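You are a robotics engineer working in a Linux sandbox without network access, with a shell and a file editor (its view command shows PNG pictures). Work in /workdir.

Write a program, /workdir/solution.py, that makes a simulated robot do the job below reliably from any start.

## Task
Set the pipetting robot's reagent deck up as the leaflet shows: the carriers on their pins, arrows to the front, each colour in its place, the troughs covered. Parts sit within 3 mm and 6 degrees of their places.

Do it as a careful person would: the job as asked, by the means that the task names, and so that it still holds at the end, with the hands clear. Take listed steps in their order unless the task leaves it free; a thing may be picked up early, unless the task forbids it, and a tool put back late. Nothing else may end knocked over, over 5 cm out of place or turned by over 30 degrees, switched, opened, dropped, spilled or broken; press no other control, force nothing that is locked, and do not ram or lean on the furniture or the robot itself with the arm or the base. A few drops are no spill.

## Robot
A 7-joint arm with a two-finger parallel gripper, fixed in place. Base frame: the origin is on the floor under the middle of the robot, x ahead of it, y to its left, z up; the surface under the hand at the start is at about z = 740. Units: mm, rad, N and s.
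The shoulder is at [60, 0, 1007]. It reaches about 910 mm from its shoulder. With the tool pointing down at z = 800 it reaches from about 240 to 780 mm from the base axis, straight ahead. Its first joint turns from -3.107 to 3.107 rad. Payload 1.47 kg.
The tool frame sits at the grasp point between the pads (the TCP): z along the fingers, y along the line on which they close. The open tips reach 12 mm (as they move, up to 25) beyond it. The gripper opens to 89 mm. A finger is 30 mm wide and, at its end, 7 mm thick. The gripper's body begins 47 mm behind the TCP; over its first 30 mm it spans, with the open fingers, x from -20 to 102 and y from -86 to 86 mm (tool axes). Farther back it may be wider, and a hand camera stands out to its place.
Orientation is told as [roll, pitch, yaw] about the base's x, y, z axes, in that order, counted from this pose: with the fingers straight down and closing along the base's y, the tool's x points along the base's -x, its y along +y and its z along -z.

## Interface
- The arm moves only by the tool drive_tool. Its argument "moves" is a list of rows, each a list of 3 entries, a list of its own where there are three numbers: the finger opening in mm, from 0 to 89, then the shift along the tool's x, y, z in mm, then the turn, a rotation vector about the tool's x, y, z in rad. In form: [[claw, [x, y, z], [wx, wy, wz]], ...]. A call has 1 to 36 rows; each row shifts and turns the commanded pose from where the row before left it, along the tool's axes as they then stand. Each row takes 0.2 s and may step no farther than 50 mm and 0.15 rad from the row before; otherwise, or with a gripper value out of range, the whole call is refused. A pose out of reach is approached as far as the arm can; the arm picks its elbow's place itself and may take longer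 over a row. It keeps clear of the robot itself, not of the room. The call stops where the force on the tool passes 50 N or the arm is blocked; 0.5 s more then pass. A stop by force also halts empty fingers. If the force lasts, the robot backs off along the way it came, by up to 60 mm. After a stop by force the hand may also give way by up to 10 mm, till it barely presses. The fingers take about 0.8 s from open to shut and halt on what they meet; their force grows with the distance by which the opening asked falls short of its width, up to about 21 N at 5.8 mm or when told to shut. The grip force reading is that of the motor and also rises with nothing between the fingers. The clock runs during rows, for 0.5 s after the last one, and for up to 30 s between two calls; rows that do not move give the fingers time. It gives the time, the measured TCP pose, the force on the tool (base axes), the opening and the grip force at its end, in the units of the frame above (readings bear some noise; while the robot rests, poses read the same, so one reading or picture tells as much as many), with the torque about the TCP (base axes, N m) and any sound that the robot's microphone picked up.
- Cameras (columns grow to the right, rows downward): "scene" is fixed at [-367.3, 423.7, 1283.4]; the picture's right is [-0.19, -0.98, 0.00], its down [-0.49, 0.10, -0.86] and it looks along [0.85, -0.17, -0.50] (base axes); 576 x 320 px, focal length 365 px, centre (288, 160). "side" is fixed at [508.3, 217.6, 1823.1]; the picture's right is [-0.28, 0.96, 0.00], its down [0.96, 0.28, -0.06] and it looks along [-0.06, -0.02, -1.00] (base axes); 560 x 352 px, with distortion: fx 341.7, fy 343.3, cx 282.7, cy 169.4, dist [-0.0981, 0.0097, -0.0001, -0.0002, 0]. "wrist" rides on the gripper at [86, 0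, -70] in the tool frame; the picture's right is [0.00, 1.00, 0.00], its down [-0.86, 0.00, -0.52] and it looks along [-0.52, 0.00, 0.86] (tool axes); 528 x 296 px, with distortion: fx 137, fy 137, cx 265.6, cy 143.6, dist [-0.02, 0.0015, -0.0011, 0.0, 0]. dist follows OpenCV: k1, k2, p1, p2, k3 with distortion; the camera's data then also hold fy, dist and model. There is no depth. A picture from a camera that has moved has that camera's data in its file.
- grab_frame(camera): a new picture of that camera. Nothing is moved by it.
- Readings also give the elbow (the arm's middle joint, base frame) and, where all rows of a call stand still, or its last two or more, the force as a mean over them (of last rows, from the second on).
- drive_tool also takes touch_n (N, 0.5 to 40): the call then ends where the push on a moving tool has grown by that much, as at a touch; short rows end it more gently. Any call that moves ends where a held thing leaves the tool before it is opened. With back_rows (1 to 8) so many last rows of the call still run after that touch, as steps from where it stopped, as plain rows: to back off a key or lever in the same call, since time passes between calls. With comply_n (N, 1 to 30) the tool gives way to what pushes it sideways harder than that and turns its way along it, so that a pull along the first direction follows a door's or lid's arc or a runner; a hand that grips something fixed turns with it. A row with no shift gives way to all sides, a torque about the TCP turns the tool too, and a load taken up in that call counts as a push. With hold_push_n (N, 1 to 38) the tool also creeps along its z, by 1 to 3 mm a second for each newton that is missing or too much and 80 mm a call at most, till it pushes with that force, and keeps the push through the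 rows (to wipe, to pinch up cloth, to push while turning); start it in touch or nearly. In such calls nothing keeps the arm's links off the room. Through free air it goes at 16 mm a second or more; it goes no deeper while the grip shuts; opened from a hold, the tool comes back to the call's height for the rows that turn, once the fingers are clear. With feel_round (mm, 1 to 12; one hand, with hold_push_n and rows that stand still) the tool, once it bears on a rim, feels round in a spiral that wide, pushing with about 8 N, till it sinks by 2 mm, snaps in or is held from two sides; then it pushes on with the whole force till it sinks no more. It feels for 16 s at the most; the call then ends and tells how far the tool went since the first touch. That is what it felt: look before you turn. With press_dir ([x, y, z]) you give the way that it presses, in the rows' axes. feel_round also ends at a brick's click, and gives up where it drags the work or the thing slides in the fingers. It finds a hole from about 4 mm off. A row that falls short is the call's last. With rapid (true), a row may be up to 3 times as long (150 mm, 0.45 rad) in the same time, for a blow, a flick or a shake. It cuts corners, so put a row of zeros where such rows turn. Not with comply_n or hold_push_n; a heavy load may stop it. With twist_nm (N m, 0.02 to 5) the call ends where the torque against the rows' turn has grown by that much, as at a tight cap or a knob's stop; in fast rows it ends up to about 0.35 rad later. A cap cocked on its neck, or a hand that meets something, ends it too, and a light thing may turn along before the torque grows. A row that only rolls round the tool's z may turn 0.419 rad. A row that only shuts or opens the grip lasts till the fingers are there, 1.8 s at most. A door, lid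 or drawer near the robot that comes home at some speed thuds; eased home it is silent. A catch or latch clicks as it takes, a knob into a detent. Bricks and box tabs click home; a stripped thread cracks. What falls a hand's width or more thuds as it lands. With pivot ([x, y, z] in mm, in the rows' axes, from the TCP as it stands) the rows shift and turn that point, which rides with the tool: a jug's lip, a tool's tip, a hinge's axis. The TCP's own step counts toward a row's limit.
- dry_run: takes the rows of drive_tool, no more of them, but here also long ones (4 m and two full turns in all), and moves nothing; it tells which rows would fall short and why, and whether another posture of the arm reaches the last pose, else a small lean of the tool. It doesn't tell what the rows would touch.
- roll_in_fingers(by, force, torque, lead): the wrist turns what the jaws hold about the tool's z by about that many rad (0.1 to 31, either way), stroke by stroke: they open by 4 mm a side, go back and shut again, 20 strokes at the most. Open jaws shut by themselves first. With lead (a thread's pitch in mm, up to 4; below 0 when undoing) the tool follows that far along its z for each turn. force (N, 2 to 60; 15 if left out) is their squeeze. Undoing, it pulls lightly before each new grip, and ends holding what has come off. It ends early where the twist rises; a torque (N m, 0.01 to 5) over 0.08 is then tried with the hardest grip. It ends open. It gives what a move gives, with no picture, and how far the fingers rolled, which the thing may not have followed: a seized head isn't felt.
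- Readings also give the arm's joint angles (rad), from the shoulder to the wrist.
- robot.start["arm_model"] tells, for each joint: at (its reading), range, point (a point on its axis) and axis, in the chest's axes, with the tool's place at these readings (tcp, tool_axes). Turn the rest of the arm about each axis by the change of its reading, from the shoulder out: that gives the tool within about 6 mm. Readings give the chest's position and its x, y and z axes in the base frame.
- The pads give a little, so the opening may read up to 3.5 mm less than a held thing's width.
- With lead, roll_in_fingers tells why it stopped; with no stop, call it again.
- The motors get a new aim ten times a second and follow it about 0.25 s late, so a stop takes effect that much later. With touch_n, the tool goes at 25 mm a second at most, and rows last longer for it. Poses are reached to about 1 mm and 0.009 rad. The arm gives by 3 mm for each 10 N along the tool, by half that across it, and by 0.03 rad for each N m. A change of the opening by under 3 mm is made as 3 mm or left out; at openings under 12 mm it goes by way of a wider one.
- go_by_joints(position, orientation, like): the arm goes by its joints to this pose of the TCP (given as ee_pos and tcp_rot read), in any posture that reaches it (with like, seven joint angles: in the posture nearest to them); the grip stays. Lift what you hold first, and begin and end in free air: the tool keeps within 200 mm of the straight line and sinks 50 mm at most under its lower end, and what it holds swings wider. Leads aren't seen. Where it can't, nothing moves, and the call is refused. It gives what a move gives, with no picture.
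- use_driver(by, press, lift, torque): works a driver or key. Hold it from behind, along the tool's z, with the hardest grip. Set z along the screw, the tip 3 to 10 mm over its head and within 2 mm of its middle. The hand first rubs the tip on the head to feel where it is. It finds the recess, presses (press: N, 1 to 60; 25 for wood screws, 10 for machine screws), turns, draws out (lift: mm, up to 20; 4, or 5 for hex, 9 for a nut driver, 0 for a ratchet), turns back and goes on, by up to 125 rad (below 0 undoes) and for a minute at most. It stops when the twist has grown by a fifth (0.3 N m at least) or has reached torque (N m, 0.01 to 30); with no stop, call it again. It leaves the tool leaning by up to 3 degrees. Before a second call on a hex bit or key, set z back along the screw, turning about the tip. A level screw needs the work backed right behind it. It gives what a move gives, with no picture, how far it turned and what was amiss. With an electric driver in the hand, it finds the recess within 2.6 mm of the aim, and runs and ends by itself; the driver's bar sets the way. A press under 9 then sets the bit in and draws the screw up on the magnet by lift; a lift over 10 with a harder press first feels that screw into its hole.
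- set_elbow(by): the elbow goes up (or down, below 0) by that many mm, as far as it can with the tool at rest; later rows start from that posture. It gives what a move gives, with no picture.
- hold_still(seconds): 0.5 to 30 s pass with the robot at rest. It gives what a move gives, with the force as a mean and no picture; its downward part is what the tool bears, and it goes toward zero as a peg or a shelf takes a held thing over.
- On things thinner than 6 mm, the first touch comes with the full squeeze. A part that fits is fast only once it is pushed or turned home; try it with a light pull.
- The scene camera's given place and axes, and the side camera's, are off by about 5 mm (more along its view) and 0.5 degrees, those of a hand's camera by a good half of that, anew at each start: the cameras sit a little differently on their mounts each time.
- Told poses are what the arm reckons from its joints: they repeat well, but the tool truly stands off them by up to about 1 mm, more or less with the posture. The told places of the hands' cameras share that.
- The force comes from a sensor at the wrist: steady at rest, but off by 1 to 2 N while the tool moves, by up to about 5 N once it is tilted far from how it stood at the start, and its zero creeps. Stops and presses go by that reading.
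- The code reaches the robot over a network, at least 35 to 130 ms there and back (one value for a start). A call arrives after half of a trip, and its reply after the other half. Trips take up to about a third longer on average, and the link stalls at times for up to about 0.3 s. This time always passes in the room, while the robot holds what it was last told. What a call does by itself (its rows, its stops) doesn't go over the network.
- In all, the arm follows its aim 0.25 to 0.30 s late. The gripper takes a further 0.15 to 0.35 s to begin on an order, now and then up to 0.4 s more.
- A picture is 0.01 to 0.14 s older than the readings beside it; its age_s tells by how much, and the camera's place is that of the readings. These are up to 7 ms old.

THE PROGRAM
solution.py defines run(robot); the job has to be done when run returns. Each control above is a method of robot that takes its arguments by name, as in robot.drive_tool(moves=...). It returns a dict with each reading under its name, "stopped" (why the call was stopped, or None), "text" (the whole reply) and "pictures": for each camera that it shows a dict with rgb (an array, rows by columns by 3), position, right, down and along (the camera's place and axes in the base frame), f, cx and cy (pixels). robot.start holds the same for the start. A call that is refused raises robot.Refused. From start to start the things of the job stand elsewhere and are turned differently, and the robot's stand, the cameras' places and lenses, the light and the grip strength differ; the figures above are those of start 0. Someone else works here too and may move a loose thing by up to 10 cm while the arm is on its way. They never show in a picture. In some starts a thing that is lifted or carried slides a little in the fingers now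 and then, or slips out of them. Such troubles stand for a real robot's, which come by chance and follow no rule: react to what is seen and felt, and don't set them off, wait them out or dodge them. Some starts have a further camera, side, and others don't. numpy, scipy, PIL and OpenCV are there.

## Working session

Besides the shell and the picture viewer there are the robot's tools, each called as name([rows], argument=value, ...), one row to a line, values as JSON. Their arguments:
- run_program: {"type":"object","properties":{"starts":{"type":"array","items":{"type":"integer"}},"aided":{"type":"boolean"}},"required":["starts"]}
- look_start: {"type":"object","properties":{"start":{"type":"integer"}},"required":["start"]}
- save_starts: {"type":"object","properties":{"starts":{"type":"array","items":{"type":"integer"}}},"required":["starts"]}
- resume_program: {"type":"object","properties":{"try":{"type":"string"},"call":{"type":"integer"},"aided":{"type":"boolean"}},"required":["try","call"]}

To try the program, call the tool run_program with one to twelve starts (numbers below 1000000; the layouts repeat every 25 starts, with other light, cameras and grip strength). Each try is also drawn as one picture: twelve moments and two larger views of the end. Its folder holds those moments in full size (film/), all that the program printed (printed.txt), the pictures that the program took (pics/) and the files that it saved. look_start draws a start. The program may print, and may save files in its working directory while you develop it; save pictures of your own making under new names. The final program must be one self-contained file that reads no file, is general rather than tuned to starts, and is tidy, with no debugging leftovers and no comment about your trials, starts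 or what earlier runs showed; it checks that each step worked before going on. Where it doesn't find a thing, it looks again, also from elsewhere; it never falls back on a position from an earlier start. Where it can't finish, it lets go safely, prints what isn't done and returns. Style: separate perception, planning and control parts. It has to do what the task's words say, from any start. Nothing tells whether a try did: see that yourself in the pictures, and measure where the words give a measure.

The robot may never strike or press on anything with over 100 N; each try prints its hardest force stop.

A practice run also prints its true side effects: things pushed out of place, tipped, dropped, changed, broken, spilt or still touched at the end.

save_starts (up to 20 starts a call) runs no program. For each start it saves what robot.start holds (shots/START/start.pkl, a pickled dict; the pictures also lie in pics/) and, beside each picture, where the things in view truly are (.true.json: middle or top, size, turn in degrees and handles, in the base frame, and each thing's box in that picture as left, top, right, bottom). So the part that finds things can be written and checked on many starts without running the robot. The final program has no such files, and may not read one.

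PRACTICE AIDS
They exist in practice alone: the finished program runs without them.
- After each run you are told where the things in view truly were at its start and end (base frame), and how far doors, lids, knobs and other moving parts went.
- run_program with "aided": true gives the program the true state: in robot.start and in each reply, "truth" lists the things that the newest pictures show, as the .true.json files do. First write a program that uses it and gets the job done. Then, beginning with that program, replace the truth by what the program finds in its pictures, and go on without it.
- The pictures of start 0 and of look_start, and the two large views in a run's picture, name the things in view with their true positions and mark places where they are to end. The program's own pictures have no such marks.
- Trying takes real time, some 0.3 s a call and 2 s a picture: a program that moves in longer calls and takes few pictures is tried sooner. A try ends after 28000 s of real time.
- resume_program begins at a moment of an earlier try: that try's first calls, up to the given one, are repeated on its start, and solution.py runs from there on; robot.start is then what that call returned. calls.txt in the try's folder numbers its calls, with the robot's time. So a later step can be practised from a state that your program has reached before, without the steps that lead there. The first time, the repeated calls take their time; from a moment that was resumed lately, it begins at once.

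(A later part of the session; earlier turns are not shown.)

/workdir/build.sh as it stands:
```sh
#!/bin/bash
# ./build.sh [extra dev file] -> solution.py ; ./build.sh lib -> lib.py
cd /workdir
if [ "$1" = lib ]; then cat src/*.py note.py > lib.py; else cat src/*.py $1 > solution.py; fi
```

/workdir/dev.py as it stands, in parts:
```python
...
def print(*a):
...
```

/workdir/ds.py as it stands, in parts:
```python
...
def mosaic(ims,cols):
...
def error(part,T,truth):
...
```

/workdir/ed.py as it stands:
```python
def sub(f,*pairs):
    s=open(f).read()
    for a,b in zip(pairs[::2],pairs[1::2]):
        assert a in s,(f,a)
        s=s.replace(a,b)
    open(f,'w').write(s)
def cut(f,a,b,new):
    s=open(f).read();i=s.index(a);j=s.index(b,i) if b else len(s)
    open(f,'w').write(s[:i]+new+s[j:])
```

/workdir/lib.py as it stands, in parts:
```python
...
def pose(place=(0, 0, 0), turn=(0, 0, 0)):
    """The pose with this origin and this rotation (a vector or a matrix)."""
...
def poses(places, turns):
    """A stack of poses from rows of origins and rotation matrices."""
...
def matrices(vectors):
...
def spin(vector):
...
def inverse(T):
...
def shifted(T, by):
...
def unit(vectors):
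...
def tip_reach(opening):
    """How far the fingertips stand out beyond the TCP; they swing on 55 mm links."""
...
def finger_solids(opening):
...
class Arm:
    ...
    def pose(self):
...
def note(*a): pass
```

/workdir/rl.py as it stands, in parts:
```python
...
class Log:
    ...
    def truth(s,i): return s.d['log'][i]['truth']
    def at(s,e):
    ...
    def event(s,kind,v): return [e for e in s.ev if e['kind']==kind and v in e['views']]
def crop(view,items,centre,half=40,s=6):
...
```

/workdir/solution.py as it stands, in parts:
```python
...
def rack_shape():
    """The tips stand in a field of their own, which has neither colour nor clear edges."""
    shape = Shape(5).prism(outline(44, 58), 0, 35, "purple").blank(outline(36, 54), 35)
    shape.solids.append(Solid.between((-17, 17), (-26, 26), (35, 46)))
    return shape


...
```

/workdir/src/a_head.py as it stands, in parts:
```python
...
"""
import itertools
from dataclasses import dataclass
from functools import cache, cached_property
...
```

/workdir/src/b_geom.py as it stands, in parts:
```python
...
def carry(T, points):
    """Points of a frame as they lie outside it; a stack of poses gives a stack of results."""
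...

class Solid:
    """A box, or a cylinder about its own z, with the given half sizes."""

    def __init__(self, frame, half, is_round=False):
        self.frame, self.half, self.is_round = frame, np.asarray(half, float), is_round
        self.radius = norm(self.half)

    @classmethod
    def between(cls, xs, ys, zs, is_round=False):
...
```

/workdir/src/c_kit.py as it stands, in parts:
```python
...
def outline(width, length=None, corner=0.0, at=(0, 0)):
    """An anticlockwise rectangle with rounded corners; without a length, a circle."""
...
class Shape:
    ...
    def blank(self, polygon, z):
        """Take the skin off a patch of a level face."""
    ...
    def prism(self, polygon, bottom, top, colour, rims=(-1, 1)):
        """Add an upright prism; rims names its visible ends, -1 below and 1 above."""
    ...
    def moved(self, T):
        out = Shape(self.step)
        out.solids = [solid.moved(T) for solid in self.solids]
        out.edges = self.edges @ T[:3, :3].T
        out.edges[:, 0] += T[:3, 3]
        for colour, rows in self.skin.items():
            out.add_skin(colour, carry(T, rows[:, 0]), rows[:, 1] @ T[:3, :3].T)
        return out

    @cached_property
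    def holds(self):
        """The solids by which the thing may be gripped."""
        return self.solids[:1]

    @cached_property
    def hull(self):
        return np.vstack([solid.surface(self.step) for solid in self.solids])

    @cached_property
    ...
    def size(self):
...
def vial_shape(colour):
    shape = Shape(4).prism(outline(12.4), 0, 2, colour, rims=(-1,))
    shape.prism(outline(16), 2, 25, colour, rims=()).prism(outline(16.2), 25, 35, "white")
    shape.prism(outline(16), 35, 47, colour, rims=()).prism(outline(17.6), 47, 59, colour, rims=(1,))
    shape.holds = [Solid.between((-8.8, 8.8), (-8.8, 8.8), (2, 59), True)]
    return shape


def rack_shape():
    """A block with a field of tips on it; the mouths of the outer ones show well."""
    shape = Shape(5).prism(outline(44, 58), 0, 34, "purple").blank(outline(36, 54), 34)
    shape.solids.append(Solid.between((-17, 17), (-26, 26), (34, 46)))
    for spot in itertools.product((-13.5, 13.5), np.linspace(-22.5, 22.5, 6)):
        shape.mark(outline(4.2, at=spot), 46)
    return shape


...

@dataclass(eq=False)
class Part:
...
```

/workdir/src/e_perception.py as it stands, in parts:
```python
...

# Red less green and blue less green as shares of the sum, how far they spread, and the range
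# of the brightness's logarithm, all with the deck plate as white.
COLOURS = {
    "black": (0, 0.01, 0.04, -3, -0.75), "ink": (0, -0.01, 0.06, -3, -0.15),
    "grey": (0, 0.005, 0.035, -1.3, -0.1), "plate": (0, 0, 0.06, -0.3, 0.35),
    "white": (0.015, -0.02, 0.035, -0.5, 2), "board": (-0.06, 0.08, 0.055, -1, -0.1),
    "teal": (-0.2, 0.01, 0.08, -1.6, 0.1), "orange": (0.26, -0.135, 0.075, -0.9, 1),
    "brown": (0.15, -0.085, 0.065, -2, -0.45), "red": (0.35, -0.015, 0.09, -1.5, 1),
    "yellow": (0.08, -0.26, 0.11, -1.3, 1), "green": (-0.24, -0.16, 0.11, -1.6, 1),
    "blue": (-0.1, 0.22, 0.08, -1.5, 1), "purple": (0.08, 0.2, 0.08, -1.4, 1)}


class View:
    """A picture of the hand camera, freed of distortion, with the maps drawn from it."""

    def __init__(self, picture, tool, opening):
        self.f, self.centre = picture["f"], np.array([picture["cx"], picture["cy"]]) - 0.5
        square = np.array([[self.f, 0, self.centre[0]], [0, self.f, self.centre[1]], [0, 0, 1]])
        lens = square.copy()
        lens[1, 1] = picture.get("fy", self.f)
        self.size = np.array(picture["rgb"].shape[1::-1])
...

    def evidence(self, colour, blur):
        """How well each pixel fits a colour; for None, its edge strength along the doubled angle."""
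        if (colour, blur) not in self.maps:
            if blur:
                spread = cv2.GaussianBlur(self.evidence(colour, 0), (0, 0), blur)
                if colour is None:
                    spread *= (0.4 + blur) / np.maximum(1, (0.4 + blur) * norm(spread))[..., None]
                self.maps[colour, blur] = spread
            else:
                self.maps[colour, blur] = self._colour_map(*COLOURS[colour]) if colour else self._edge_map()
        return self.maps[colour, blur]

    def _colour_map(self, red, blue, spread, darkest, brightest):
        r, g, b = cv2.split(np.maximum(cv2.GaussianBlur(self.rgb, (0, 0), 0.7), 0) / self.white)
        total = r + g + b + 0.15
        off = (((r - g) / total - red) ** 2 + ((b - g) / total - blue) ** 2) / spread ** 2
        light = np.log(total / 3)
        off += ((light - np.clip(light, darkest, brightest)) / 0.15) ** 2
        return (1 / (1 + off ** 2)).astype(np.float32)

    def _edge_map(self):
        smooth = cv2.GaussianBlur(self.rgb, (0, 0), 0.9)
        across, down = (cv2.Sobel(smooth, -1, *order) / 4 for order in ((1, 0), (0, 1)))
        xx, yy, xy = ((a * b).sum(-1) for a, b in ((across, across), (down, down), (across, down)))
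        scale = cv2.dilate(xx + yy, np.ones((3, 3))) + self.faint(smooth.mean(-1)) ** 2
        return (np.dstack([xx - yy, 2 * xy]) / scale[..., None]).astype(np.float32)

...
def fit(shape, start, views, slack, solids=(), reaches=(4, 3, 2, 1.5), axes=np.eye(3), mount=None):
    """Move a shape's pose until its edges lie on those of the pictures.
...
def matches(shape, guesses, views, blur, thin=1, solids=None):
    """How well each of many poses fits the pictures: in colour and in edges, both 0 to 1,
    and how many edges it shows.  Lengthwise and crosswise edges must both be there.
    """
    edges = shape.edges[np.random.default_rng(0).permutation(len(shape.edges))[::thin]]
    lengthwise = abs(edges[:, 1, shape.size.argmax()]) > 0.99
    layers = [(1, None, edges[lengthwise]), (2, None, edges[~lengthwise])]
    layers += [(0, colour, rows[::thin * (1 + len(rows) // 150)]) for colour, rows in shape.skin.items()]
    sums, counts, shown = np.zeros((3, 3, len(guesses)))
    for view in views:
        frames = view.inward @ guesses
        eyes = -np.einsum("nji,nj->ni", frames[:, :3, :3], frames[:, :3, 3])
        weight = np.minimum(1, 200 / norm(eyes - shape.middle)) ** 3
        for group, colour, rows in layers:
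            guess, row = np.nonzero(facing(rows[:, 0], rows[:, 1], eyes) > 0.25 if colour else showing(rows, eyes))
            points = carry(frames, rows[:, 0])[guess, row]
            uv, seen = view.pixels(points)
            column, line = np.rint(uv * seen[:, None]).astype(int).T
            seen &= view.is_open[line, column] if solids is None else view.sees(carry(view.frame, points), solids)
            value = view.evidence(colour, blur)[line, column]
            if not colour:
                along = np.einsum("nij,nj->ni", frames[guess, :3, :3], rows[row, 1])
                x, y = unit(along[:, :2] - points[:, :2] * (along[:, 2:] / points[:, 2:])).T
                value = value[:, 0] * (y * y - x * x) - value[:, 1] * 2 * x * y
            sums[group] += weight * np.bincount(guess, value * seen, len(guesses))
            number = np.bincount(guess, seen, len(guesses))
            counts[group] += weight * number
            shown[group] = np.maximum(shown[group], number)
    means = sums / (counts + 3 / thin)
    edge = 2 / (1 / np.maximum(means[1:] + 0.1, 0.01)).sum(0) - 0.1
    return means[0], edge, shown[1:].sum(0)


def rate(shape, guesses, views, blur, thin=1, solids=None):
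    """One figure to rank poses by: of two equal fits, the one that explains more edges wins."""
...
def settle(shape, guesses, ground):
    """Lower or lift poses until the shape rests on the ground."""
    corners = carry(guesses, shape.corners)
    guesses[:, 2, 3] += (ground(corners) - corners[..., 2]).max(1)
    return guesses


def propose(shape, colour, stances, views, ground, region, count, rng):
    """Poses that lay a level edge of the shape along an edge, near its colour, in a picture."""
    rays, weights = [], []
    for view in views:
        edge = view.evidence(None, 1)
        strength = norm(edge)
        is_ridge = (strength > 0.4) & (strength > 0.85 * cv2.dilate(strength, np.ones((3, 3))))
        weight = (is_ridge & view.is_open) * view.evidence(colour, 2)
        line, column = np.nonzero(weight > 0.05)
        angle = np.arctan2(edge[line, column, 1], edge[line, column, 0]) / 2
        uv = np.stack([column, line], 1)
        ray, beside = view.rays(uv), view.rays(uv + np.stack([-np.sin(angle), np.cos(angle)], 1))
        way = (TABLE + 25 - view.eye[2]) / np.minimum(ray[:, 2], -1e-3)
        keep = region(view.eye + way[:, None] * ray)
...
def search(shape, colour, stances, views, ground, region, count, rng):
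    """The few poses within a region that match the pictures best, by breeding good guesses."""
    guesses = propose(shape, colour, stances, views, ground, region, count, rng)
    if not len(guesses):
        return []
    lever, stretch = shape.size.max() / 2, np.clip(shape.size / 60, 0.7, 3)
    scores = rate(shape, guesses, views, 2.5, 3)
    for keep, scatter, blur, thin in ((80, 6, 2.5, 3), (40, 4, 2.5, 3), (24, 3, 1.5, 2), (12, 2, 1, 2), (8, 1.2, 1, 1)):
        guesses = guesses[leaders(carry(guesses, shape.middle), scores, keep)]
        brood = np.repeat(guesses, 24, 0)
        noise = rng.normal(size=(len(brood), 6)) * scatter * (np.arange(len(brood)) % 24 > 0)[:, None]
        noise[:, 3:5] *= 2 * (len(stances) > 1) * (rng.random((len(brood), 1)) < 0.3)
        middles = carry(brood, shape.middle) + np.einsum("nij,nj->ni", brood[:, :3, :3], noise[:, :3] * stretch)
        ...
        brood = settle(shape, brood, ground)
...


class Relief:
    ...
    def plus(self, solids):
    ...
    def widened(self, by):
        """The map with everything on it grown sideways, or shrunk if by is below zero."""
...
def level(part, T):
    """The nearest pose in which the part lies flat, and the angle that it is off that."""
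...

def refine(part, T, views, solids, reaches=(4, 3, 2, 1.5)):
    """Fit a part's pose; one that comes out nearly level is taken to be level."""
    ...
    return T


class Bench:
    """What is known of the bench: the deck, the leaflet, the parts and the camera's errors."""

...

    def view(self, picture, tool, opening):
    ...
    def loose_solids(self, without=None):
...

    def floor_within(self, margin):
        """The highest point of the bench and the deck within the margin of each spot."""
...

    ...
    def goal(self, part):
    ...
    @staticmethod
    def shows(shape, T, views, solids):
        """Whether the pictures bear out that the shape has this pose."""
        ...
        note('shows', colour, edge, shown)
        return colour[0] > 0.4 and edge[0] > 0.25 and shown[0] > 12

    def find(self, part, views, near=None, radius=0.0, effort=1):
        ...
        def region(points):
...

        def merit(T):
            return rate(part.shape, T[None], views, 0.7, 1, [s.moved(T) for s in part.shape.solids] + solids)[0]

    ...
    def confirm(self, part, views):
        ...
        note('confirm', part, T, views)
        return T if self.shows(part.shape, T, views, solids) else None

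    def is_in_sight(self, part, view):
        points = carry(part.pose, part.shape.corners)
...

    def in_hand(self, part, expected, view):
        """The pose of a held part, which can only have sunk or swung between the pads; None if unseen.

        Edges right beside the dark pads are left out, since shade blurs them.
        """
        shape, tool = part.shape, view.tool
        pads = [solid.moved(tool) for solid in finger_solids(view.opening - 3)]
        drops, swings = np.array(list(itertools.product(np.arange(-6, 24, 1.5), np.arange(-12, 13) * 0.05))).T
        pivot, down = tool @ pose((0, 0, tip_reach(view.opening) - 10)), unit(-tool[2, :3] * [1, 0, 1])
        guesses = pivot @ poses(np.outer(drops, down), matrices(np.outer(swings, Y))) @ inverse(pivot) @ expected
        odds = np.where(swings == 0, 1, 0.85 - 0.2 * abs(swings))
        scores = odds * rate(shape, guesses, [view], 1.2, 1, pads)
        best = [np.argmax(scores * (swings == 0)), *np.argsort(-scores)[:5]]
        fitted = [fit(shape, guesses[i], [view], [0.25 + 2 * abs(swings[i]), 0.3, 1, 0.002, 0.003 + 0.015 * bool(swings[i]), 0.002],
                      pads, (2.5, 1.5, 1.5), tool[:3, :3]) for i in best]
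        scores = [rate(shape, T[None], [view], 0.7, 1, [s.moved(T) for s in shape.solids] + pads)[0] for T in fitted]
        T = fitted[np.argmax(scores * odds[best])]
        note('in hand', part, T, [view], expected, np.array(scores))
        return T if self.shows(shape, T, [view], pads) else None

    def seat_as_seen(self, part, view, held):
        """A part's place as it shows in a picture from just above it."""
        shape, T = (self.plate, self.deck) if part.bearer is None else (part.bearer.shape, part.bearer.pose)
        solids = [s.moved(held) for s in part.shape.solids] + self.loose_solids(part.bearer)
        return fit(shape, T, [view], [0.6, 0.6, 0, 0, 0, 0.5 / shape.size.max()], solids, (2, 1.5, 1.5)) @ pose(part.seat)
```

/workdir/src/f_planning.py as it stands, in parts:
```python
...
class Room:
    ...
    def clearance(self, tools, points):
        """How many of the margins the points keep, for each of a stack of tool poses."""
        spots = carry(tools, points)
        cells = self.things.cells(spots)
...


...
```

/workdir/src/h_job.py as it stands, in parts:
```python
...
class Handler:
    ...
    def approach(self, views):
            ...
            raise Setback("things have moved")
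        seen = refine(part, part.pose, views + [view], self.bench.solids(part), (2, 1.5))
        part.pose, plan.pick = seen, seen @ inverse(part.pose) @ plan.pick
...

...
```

View /workdir/v/a.png

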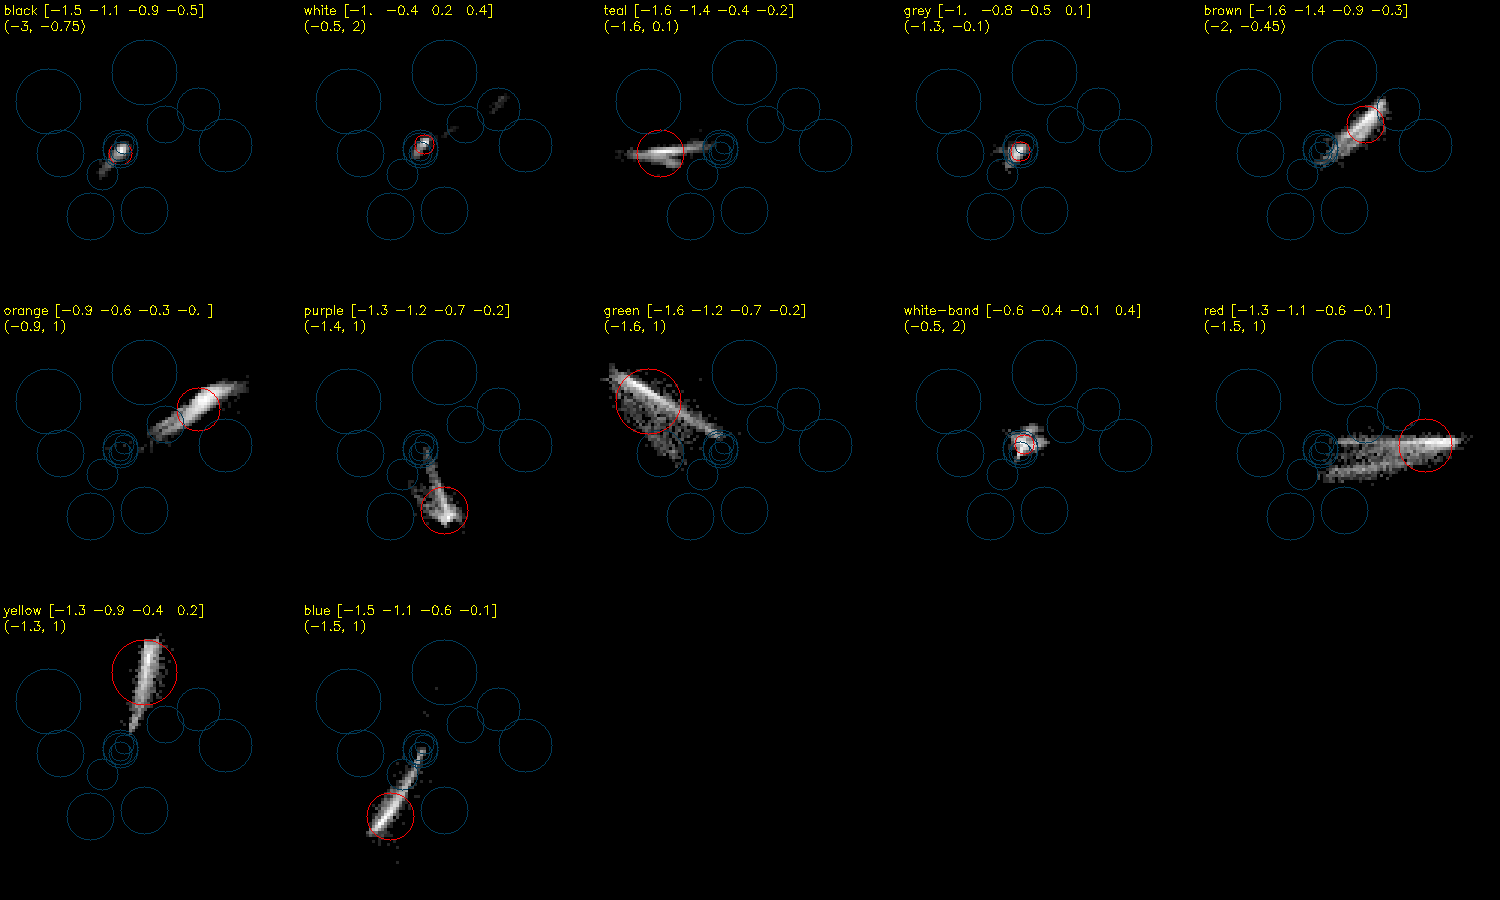

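```bash
cd /workdir && export OMP_NUM_THREADS=1 OPENBLAS_NUM_THREADS=1 && python - <<'E'
from ed import *
sub('src/c_kit.py','0, 34, "purple").blank(outline(36, 54), 34)','0, 35, "purple").blank(outline(36, 54), 35)','(34, 46)))','(35, 46)))','outline(4.2, at=spot)','outline(4.7, at=spot)')
cut('src/e_perception.py','# Red less green','class View','''# Red less green and blue less green as shares of the sum, how far they spread, and the range
# of the brightness's logarithm, all with the deck plate as white.
COLOURS = {
    "black": (0, 0.01, 0.04, -3, -0.7), "ink": (0, -0.01, 0.06, -3, -0.15),
    "grey": (0, 0.005, 0.035, -1.3, -0.1), "plate": (0, 0, 0.06, -0.3, 0.35),
    "white": (0.012, -0.015, 0.035, -0.5, 2), "board": (-0.055, 0.075, 0.05, -1, -0.1),
    "teal": (-0.19, 0.01, 0.07, -1.6, 0.1), "orange": (0.26, -0.135, 0.065, -1, 1),
    "brown": (0.14, -0.08, 0.055, -2, -0.45), "red": (0.32, -0.005, 0.08, -1.5, 1),
    "yellow": (0.08, -0.26, 0.085, -1.4, 1), "green": (-0.24, -0.15, 0.095, -1.7, 1),
    "blue": (-0.1, 0.22, 0.06, -1.6, 1), "purple": (0.075, 0.2, 0.065, -1.4, 1)}
SATURATION = (0.75, 1.35)       # how much paler or deeper a colour may look in gloss and shade


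''')
cut('src/e_perception.py','    def evidence','    def _edge_map','''    def evidence(self, colour, blur):
        """How well each pixel fits a colour; for None, its edge strength along the doubled angle.

        The maps of the edges and of the last two colours are kept.
        """
        maps = self.maps[colour] = self.maps.pop(colour, {})
        for stale in [name for name in self.maps if name][:-2]:
            del self.maps[stale]
        if blur not in maps:
            spread = cv2.GaussianBlur(self._colour_map(*COLOURS[colour]) if colour else self._edge_map(), (0, 0), blur)
            if colour is None:
                spread *= (0.4 + blur) / np.maximum(1, (0.4 + blur) * cv2.magnitude(*cv2.split(spread)))[..., None]
            maps[blur] = spread.astype(np.float16)
        return maps[blur]

    def _colour_map(self, red, blue, spread, darkest, brightest):
        r, g, b = cv2.split(np.maximum(cv2.GaussianBlur(self.rgb, (0, 0), 0.7), 0) / self.white.astype(np.float32))
        total = r + g + b + 0.15
        r, b, light = (r - g) / total, (b - g) / total, np.log(total / 3)
        depth = np.clip((r * red + b * blue) / (red ** 2 + blue ** 2 + 1e-9), *SATURATION)
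        off = ((r - depth * red) ** 2 + (b - depth * blue) ** 2) / spread ** 2
        off += ((light - np.clip(light, darkest, brightest)) / 0.15) ** 2
        return 1 / (1 + off ** 2)

''')
sub('src/e_perception.py','''        edge = view.evidence(None, 1)
''','''        edge = view.evidence(None, 1).astype(np.float32)
''','value = view.evidence(colour, blur)[line, column]','value = view.evidence(colour, blur)[line, column].astype(float)',
'''    scores = rate(shape, guesses, views, 2.5, 3)
''','''    scores = in_batches(lambda batch: rate(shape, batch, views, 2.5, 3), guesses, 2000)
''','''    corners = carry(guesses, shape.corners)
    guesses[:, 2, 3] += (ground(corners) - corners[..., 2]).max(1)
    return guesses
''','''    def lifts(batch):
        corners = carry(batch, shape.corners)
        return (ground(corners) - corners[..., 2]).max(1)

    guesses[:, 2, 3] += in_batches(lifts, guesses, 1000)
    return guesses
''')
sub('src/b_geom.py','class Solid:','''def in_batches(function, stack, size):
    """Apply a function to a long stack bit by bit, which spares memory."""
    return np.concatenate([function(stack[first:first + size]) for first in range(0, max(1, len(stack)), size)])


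class Solid:''')
cut('src/f_planning.py','        spots = carry(tools, points)','@dataclass','''        def count(batch):
            spots = carry(batch, points)
            cells = self.things.cells(spots)
            return (spots[..., 2:] > self.layers[cells[..., 0], cells[..., 1]]).all(1).sum(1)

        return in_batches(count, tools, 100000 // len(points))


''')
E
./build.sh lib; python q3.py 011_start203 011_start205 011_start221 | grep -E "vial  |rack|cup" | cut -c10-220
```

```text
203 [72] red vial                 true slide [-0.5 -0.4 -0.5] tilt 0 | err [0.5 0.5 0.3] tilt 0 [1.2 1.1 1.  1.3 1.1 1.2] shows [ 0.8  0.2 34. ] NONE 0.2s
203 [79] yellow vial              true slide [-0.1 -0.4 -0.1] tilt 0 | err [-0.3  0.3  1.4] tilt 0 [0.8 0.8 0.8 1.  0.8 0.9] shows [ 0.72  0.15 33.  ] NONE 0.2s
203 [86] green vial               true slide [-0.3 -0.1 -1.3] tilt 0 | err [0.2 0.2 0.6] tilt 0 [1.5 1.5 1.7 1.5 1.1 1. ] shows [ 0.71  0.36 33.  ]  0.2s
203 [93] blue vial                true slide [-0.5  0.2 -0.5] tilt 1 | err [ 0.5 -0.2  0. ] tilt 0 [1.3 1.3 0.9 1.3 0.8 0.7] shows [ 0.68  0.3  29.  ]  0.2s
203 [100] used tip cup             true slide [-0.2  0.4 -0.8] tilt 0 | err [ 0.2 -0.2  0.2] tilt 0 [2.2 2.2 2.3 2.2 2.2 2.2] shows [ 0.88  0.29 56.  ]  0.2s
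203 [107] tip rack                 true slide [-1.1  0.4  0. ] tilt 1 | err [ 0.9 -0.3 -1.2] tilt 0 [2.5 2.5 2.6 2.6 2.6 2.3] shows [  0.73   0.28 113.  ]  0.2s
205 [89] red vial                 true slide [-0.9  0.5 -0.8] tilt 1 | err [ 0.9 -0.5 -0.7] tilt 0 [0.6 0.6 0.6 0.5 0.6 0.6] shows [ 0.44  0.21 32.  ] NONE 0.2s
205 [96] yellow vial              true slide [ 0.3 -0.4 -2.2] tilt 1 | err [-0.3  0.4  1.6] tilt 0 [1.4 1.4 1.4 1.  1.  1. ] shows [ 0.76  0.27 33.  ]  0.2s
205 [103] green vial               true slide [-0.1 -0.3 -2.4] tilt 1 | err [0.  0.2 0.8] tilt 0 [1.1 0.9 0.9 0.9 1.1 0.9] shows [ 0.57  0.32 28.  ]  0.2s
205 [114] blue vial                true slide [ 0.   0.5 -0.5] tilt 0 | err [-7.4 -0.3 19.8] tilt 12 [0.7 0.7 0.6 1.  0.4 1. ] shows [ 0.6   0.23 34.  ] NONE 0.2s
205 [121] used tip cup             true slide [-0.   0.9 -1.4] tilt 0 | err [-0.  -0.5  1.2] tilt 0 [1.4 0.5 0.6 1.6 1.2 1.6] shows [ 0.87  0.16 57.  ] NONE 0.2s
205 [128] tip rack                 true slide [ 1.4  0.4 -0.2] tilt 0 | err [-1.3  0.3  0. ] tilt 0 [1.5 1.5 1.6 1.6 2.3 1.5] shows [  0.7    0.26 114.  ]  0.2s
221 [74] red vial                 true slide [-0.1 -0.1 -1.1] tilt 1 | err [ 0.1 -0.   0.5] tilt 0 [1.2 1.2 1.1 1.1 0.7 1. ] shows [ 0.81  0.22 29.  ] NONE 0.2s
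221 [81] yellow vial              true slide [ 0.7  1.2 -1.6] tilt 1 | err [-0.8 -1.2  2.1] tilt 0 [1.7 1.7 1.8 1.6 1.8 0.7] shows [ 0.81  0.32 34.  ]  0.2s
221 [88] green vial               true slide [-1.4 -0.1  1.1] tilt 90 | err [ 1.3 -0.2 -0.1] tilt 90 [1.3 1.6 1.6 1.4 1.3 1.4] shows [ 0.66  0.3  30.  ]  0.2s
221 [93] green vial               true slide [ 0.4 -0.7 -1. ] tilt 1 | err [-0.4  0.6  1.4] tilt 0 [1.2 1.2 1.2 1.3 1.3 1.1] shows [ 0.49  0.36 38.  ]  0.2s
221 [100] blue vial                true slide [-0.2 -0.1 -1.9] tilt 1 | err [0.2 0.1 0.2] tilt 0 [1.1 1.1 1.1 0.6 0.6 1.1] shows [ 0.59  0.27 33.  ]  0.2s
221 [107] used tip cup             true slide [ 0.5  0.3 -1.1] tilt 0 | err [-0.5 -0.5 -0. ] tilt 0 [2.3 2.3 2.3 2.5 2.4 2.5] shows [ 0.87  0.3  56.  ]  0.2s
221 [114] tip rack                 true slide [ 2.  -0.4  1.1] tilt 11 | err [-2.   0.3 -1.1] tilt 0 [1.6 1.6 1.7 1.6 1.3 1.6] shows [  0.67   0.17 116.  ] NONE 0.2s
221 [115] tip rack                 true slide [ 1.8 -1.1  1.3] tilt 11 | err [-1.8  1.  -1.6] tilt 0 [1.3 1.6 1.4 1.5 1.3 1.2] shows [  0.66   0.14 114.  ] NONE 0.2s
221 [116] tip rack                 true slide [ 1.9 -0.4  1.8] tilt 11 | err [-3.5  0.3  1.7] tilt 8 [1.4 1.6 1.6 1.5 1.5 1.8] shows [  0.74   0.17 114.  ] NONE 0.2s
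221 [117] tip rack                 true slide [ 1.3 -0.4  1.8] tilt 11 | err [-3.   0.6  3.9] tilt 9 [1.3 1.6 1.6 1.7 1.4 1.5] shows [  0.69   0.18 114.  ] NONE 0.2s
221 [122] tip rack                 true slide [-0.3 -0.1  4.5] tilt 1 | err [ 0.1 -0.3 -1.6] tilt 0 [2.2 2.2 2.3 2.1 1.7 1.6] shows [  0.7    0.25 114.  ]  0.2s
```

```bash
cd /workdir && export OMP_NUM_THREADS=1 OPENBLAS_NUM_THREADS=1 && cat > q4.py <<'E'
from rl import *
ims=[]
for a in sys.argv[1:]:
    n,v=a.split(':');v=int(v);L=Log(n)
    e=L.event('in hand',v)[0];p,(V,)=L.at(e);ex=e['more'][0]
    d,dy,dt,t=error(p,ex,L.truth(v));T=shifted(ex,-d)
    ims.append(crop(V,[(p.shape,T)],carry(T,p.shape.middle),48,5))
cv2.imwrite('v/a.png',mosaic(ims,3))
E
python q4.py 011_start205:114 011_start205:121 011_start203:79 011_start205:89 011_start221:114 011_start205:45
```

```text
(no output)
```

View /workdir/v/a.png

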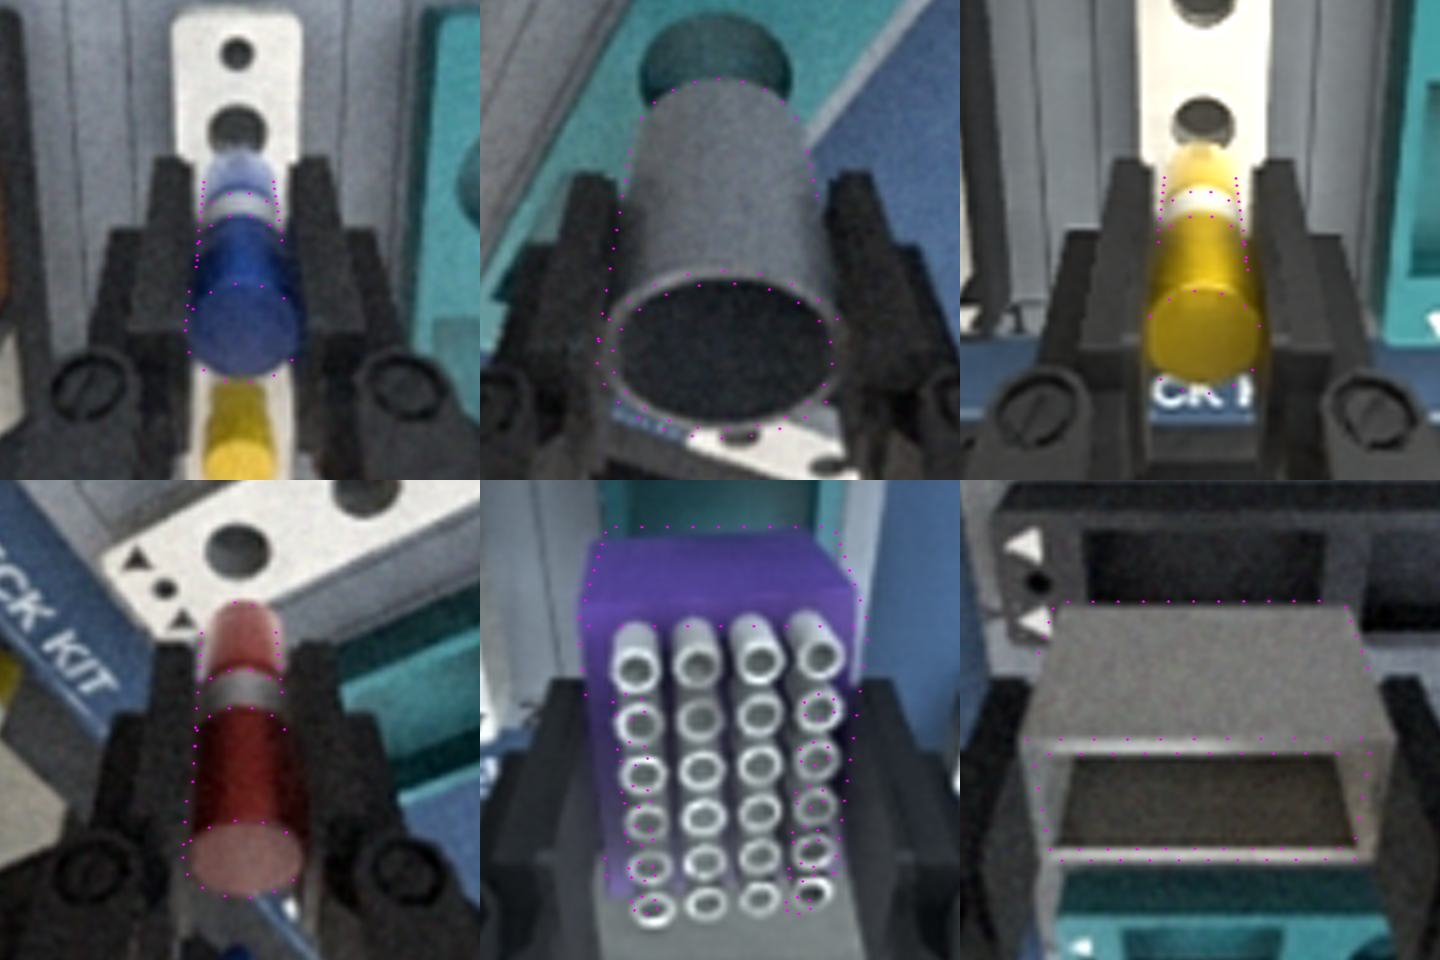

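```bash
cd /workdir && export OMP_NUM_THREADS=1 OPENBLAS_NUM_THREADS=1 && python - <<'E'
from ed import *
sub('src/c_kit.py','''    shape.prism(outline(16), 2, 25, colour, rims=()).prism''','''    shape.prism(outline(16), 2, 25, colour, rims=(-1,)).prism''',
'prism(outline(12.4), 0, 2, colour, rims=(-1,))','prism(outline(14), 0, 2, colour, rims=())',
'''    @cached_property
    def holds(self):''','''    def with_edges_along(self, direction):
        out = copy.copy(self)
        out.edges = self.edges[abs(self.edges[:, 1] @ direction) > 0.6]
        return out

    @cached_property
    def holds(self):''')
sub('src/a_head.py','import itertools\n','import copy\nimport itertools\n')
sub('src/e_perception.py','''    layers = [(1, None, edges[lengthwise]), (2, None, edges[~lengthwise])]
''','''    kinds = [rows for rows in (edges[lengthwise], edges[~lengthwise]) if len(rows)]
    layers = [(1 + i, None, rows) for i, rows in enumerate(kinds)]
''','np.zeros((3, 3, len(guesses)))','np.zeros((3, 1 + len(kinds), len(guesses)))','edge = 2 / (1 / np.maximum(means[1:] + 0.1, 0.01)).sum(0) - 0.1','edge = 1 / (1 / np.maximum(means[1:] + 0.1, 0.01)).mean(0) - 0.1')
cut('src/e_perception.py','    def in_hand','    def seat_as_seen','''    def in_hand(self, part, expected, view):
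        """The pose of a held part, which can only have sunk or swung between the pads; None if unseen.

        The edges that run from pad to pad tell most, since shade blurs those beside the pads.
        """
        def merits(guesses, blur):
            colour, edge, _ = matches(crossbars, guesses, [view], blur, 1, pads)
            return colour * (edge + 0.1)

        shape, tool = part.shape, view.tool
        crossbars = shape.with_edges_along(tool[:3, 1] @ expected[:3, :3])
        pads = [solid.moved(tool) for solid in finger_solids(view.opening - 3)]
        drops, swings = np.array(list(itertools.product(np.arange(-6, 24, 1.5), np.arange(-12, 13) * 0.05))).T
        pivot, down = tool @ pose((0, 0, tip_reach(view.opening) - 10)), unit(-tool[2, :3] * [1, 0, 1])
        guesses = pivot @ poses(np.outer(drops, down), matrices(np.outer(swings, Y))) @ inverse(pivot) @ expected
        odds = np.where(swings == 0, 1, 0.8 - 0.3 * abs(swings)) * (1 - 0.005 * abs(drops))
        scores = odds * merits(guesses, 1.2)
        best = [np.argmax(scores * (swings == 0)), *np.argsort(-scores)[:5]]
        slacks = [[0.25 + 2 * swing, 0.3, 1, 0.002, 0.018 if swing else 0.003, 0.002] for swing in abs(swings[best])]
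        fitted = [fit(shape, T, [view], slack, pads, (2.5, 1.5, 1.5), tool[:3, :3]) for T, slack in zip(guesses[best], slacks)]
        scores = merits(np.array(fitted), 0.7)
        T = fitted[np.argmax(scores * odds[best])]
        note('in hand', part, T, [view], expected, 10 * scores)
        return T if self.shows(crossbars, T, [view], pads, LENIENT) else None

''')
sub('src/e_perception.py','''    def shows(shape, T, views, solids):''','''    def shows(shape, T, views, solids, strictness=1.0):''',
'return colour[0] > 0.4 and edge[0] > 0.25 and shown[0] > 12','return colour[0] > 0.4 * strictness and edge[0] > 0.25 * strictness and shown[0] > 12 * strictness',
'return T if self.shows(part.shape, T, views, solids) else None','return T if self.shows(part.shape, T, views, solids, LENIENT) else None',
'SATURATION = (0.75, 1.35)       # how much paler or deeper a colour may look in gloss and shade\n','''SATURATION = (0.75, 1.35)       # how much paler or deeper a colour may look in gloss and shade
LENIENT = 0.7                   # the share of the usual evidence that does where a part is expected
''')
cut('src/e_perception.py','def refine(','class Bench','''def merit(shape, T, views, solids):
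    return rate(shape, T[None], views, 0.7, 1, [solid.moved(T) for solid in shape.solids] + solids)[0]


def refine(part, T, views, solids, ground, reaches=(4, 3, 2, 1.5)):
    """Fit a part's pose.  It is taken to lie level unless it clearly tilts, as on an edge it may."""
    shape, can_yaw = part.shape, part.symmetry > 0 or abs(T[2, 2]) < 0.5
    free = fit(shape, T, views, [5, 5, 5, 0.15, 0.15, 0.15 * bool(part.symmetry)], solids, reaches, T[:3, :3])
    flat, angle = level(part, free)
    is_level = angle * shape.size.max() < 3.5
    if not is_level:
        flat = settle(shape, flat[None], ground)[0]
    flat = fit(shape, flat, views, [5, 5, 5, 0, 0, 0.1 * can_yaw], solids, (1.5, 1.5) if is_level else reaches)
    doubt = 1.05 if np.ptp(ground(carry(free, shape.corners))) > 2 else 1.3
    return flat if is_level or doubt * merit(shape, flat, views, solids) > merit(shape, free, views, solids) else free


''')
cut('src/e_perception.py','        def merit(T):','    def is_in_sight','''        def worth(T):
            return merit(part.shape, T, views, solids)

        solids, ground = self.solids(part), self.ground(part)
        found = search(part.shape, part.colour, part.stances, views, ground, region, 3000 * effort, self.rng)[:3]
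        found += [] if part.pose is None else [part.pose]
        best = max((refine(part, T, views, solids, ground) for T in found), key=worth, default=None)
        if best is not None and part.symmetry == 1:
            best = max(best, refine(part, best @ spin(Z * np.pi), views, solids, ground), key=worth)
        if near is not None and part.can_be_seated and region(self.goal(part)[:3, 3]):
            home = fit(part.shape, self.goal(part), views, [0.6, 0.6, 0.1, 0, 0, 0.01], solids, (2.5, 1.5))
            note('home', part, home, best, worth)
            best = home if best is None or worth(home) > 0.85 * worth(best) else best
        note('find', part, best, views)
        if best is None or not self.shows(part.shape, best, views, solids):
            return False
        part.pose = best
        return True

    def confirm(self, part, views):
        """A part's pose refitted from where it was last seen; None if it does not show there."""
        solids = self.solids(part)
        T = refine(part, part.pose, views, solids, self.ground(part), (3, 2, 1.5))
        note('confirm', part, T, views)
        return T if self.shows(part.shape, T, views, solids, LENIENT) else None

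''')
sub('src/e_perception.py','''    def floor_within(self''','''    def ground(self, part):
        """What the part could rest on."""
        return self.floor.plus(self.loose_solids(part)).widened(-2)

    def floor_within(self''')
sub('src/h_job.py','seen = refine(part, part.pose, views + [view], self.bench.solids(part), (2, 1.5))','seen = refine(part, part.pose, views + [view], self.bench.solids(part), self.bench.ground(part), (2, 1.5))')
E
./build.sh lib; python q3.py 011_start203 011_start205 011_start221 009 | python -c "
import sys,re
for l in sys.stdin:
    m=re.search(r'err \[([^]]*)\]',l);e=max(abs(float(x)) for x in m.group(1).split());t=re.findall(r'tilt (\d+)',l);s=[float(x) for x in re.search(r'shows \[([^]]*)\]',l).group(1).split()]
    if e>1.7 or abs(int(t[0])-int(t[1]))>2 or s[1]<.28 or s[0]<.45 or s[2]<13: print(l[6:200].rstrip())
"
```

```text
art203 [79] yellow vial              true slide [-0.1 -0.4 -0.1] tilt 0 | err [0.1 0.3 0.8] tilt 0 [2.4 2.4 2.4 2.4 2.3 2.2] shows [ 0.72  0.24 20.  ]  0.1s
art205 [89] red vial                 true slide [-0.9  0.5 -0.8] tilt 1 | err [ 0.9 -0.5 -0.8] tilt 0 [1.8 1.8 1.7 1.6 1.7 1.6] shows [ 0.42  0.43 20.  ]  0.1s
art205 [128] tip rack                 true slide [ 1.4  0.4 -0.2] tilt 0 | err [-1.3  0.3  0. ] tilt 0 [1.9 1.9 1.9 1.7 1.9 2.1] shows [ 0.7   0.19 50.  ]  0.1s
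art221 [81] yellow vial              true slide [ 0.7  1.2 -1.6] tilt 1 | err [-0.7 -1.2  1.8] tilt 0 [2.9 2.9 2.7 2.8 2.7 2.9] shows [ 0.78  0.38 20.  ]  0.1s
art221 [88] green vial               true slide [-1.4 -0.1  1.1] tilt 90 | err [ 1.3 -0.1  0.5] tilt 90 [1.8 1.8 1.8 1.9 1.7 1.9] shows [ 0.66  0.22 16.  ]  0.1s
art221 [114] tip rack                 true slide [ 2.  -0.4  1.1] tilt 11 | err [-3.2  0.3  3.3] tilt 5 [1.3 1.8 1.9 1.9 1.9 1.3] shows [ 0.73  0.17 50.  ] NONE 0.1s
art221 [115] tip rack                 true slide [ 1.8 -1.1  1.3] tilt 11 | err [-1.9  1.  -0.5] tilt 0 [1.5 1.5 1.6 2.  1.9 1.9] shows [ 0.66  0.15 50.  ] NONE 0.1s
art221 [116] tip rack                 true slide [ 1.9 -0.4  1.8] tilt 11 | err [-2.9  0.2  1.6] tilt 5 [1.3 1.9 1.9 1.9 1.9 1.9] shows [ 0.73  0.17 50.  ] NONE 0.1s
art221 [117] tip rack                 true slide [ 1.3 -0.4  1.8] tilt 11 | err [-2.5  0.5  1.6] tilt 5 [1.5 2.  2.  1.5 2.1 1.9] shows [ 0.73  0.19 50.  ]  0.1s
1] tip rack                 true slide [ 0.3 -0.3 -0.4] tilt 0 | err [-1.   0.3 -0.1] tilt 3 [1.3 2.2 1.8 1.7 2.3 1.9] shows [ 0.88  0.24 47.  ]  0.2s
79] red vial                 true slide [ 4.7 -0.1 -3.1] tilt 1 | err [-4.7  0.1  5.7] tilt 0 [2.6 2.6 2.3 2.7 2.7 2.8] shows [ 0.83  0.33 20.  ]  0.1s
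06] yellow vial              true slide [ 3.5 -0.8 -3.1] tilt 1 | err [-3.4  0.8  3.3] tilt 0 [2.8 2.8 2.4 2.8 2.3 2.2] shows [ 0.81  0.34 20.  ]  0.1s
11] yellow vial              true slide [17.7 -0.8 -2.4] tilt 24 | err [-6.   0.8  7. ] tilt 26 [1.5 3.  2.5 2.6 2.6 3. ] shows [ 0.81  0.38 20.  ]  0.1s
18] yellow vial              true slide [ 0.1 -0.3 -1.6] tilt 94 | err [ 0.8  0.3 -4.7] tilt 95 [2.  2.1 2.  2.  2.2 1.9] shows [ 0.61  0.39 17.  ]  0.1s
19] yellow vial              true slide [ 3.   0.4 -4. ] tilt 94 | err [-2.1 -0.2  0.9] tilt 93 [2.4 2.4 2.4 2.2 2.4 2.5] shows [ 0.68  0.44 17.  ]  0.1s
20] yellow vial              true slide [ 3.4 -0.4 -3.9] tilt 94 | err [-2.8  0.5  1.4] tilt 93 [2.4 2.4 2.5 2.3 2.5 2.6] shows [ 0.71  0.41 17.  ]  0.1s
21] yellow vial              true slide [ 3.2 -0.3 -3.3] tilt 94 | err [-2.9  0.4  1.5] tilt 93 [2.5 2.5 2.5 2.1 2.6 2.3] shows [ 0.69  0.43 17.  ]  0.1s
22] yellow vial              true slide [ 3.5  0.1 -3.4] tilt 94 | err [-3.2 -0.1  2.1] tilt 93 [2.4 2.4 2.2 2.5 1.9 2.3] shows [ 0.67  0.42 17.  ]  0.1s
23] yellow vial              true slide [ 2.3 -0.1 -3.5] tilt 94 | err [-2.   0.1  2. ] tilt 93 [2.6 2.6 2.4 2.5 2.6 2.7] shows [ 0.7   0.44 17.  ]  0.1s
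24] yellow vial              true slide [ 2.4 -0.1 -3.2] tilt 95 | err [-2.1  0.1  1.5] tilt 92 [2.5 2.5 2.4 2.4 2.5 2.5] shows [ 0.67  0.44 17.  ]  0.1s
69] red vial                 true slide [4.  0.3 4.4] tilt 8 | err [-1.5 -0.2  2.9] tilt 11 [2.  3.1 3.2 2.5 2.  2.2] shows [ 0.79  0.43 20.  ]  0.1s
70] red vial                 true slide [-0.5  0.1  3.9] tilt 6 | err [ 0.6  0.2 -1.8] tilt 0 [3.  3.  2.9 3.  3.  2.8] shows [ 0.84  0.33 20.  ]  0.1s
74] red vial                 true slide [11.4 -0.7  9.5] tilt 33 | err [-17.6   0.7  -3.9] tilt 31 [0.8 1.2 1.6 1.7 1.7 0.8] shows [ 0.66  0.18 10.  ]  0.1s
78] red vial                 true slide [ 0.4  0.7 -0.1] tilt 88 | err [ 0.2 -0.5 -2.1] tilt 96 [2.3 3.4 3.3 2.3 3.  3.3] shows [ 0.84  0.45 17.  ]  0.1s
79] red vial                 true slide [-0.2  0.8 -1. ] tilt 88 | err [ 0.8 -0.7 -1.5] tilt 95 [2.4 3.5 3.5 2.4 2.3 3.3] shows [ 0.85  0.45 17.  ]  0.1s
80] red vial                 true slide [ 1.6  0.4 -1.8] tilt 88 | err [-1.4 -0.3  0. ] tilt 97 [3.1 3.1 3.1 3.1 3.6 3.4] shows [ 0.84  0.4  17.  ]  0.1s
81] red vial                 true slide [ 1.2  0.  -1.7] tilt 88 | err [-1.   0.   0.2] tilt 97 [3.1 3.1 3.  3.  3.6 3.3] shows [ 0.84  0.4  17.  ]  0.1s
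82] red vial                 true slide [ 1.   0.7 -1.3] tilt 88 | err [-1.  -0.7  0.3] tilt 97 [2.7 2.7 2.6 3.  3.2 3.1] shows [ 0.83  0.39 17.  ]  0.1s
83] red vial                 true slide [ 0.7  0.6 -1.9] tilt 88 | err [-0.7 -0.6  0.5] tilt 97 [3.  3.  3.  3.1 3.3 3.2] shows [ 0.81  0.41 17.  ]  0.1s
84] red vial                 true slide [ 1.1 -0.  -1.1] tilt 89 | err [-0.8  0.1 -0.5] tilt 96 [2.7 2.7 2.6 2.6 3.2 3. ] shows [ 0.82  0.35 17.  ]  0.1s
33] green vial               true slide [ 2.7 -0.1 -1.8] tilt 2 | err [-2.7 -0.   3.1] tilt 0 [2.3 2.3 2.4 2.5 2.5 2.2] shows [ 0.78  0.31 20.  ]  0.1s
```

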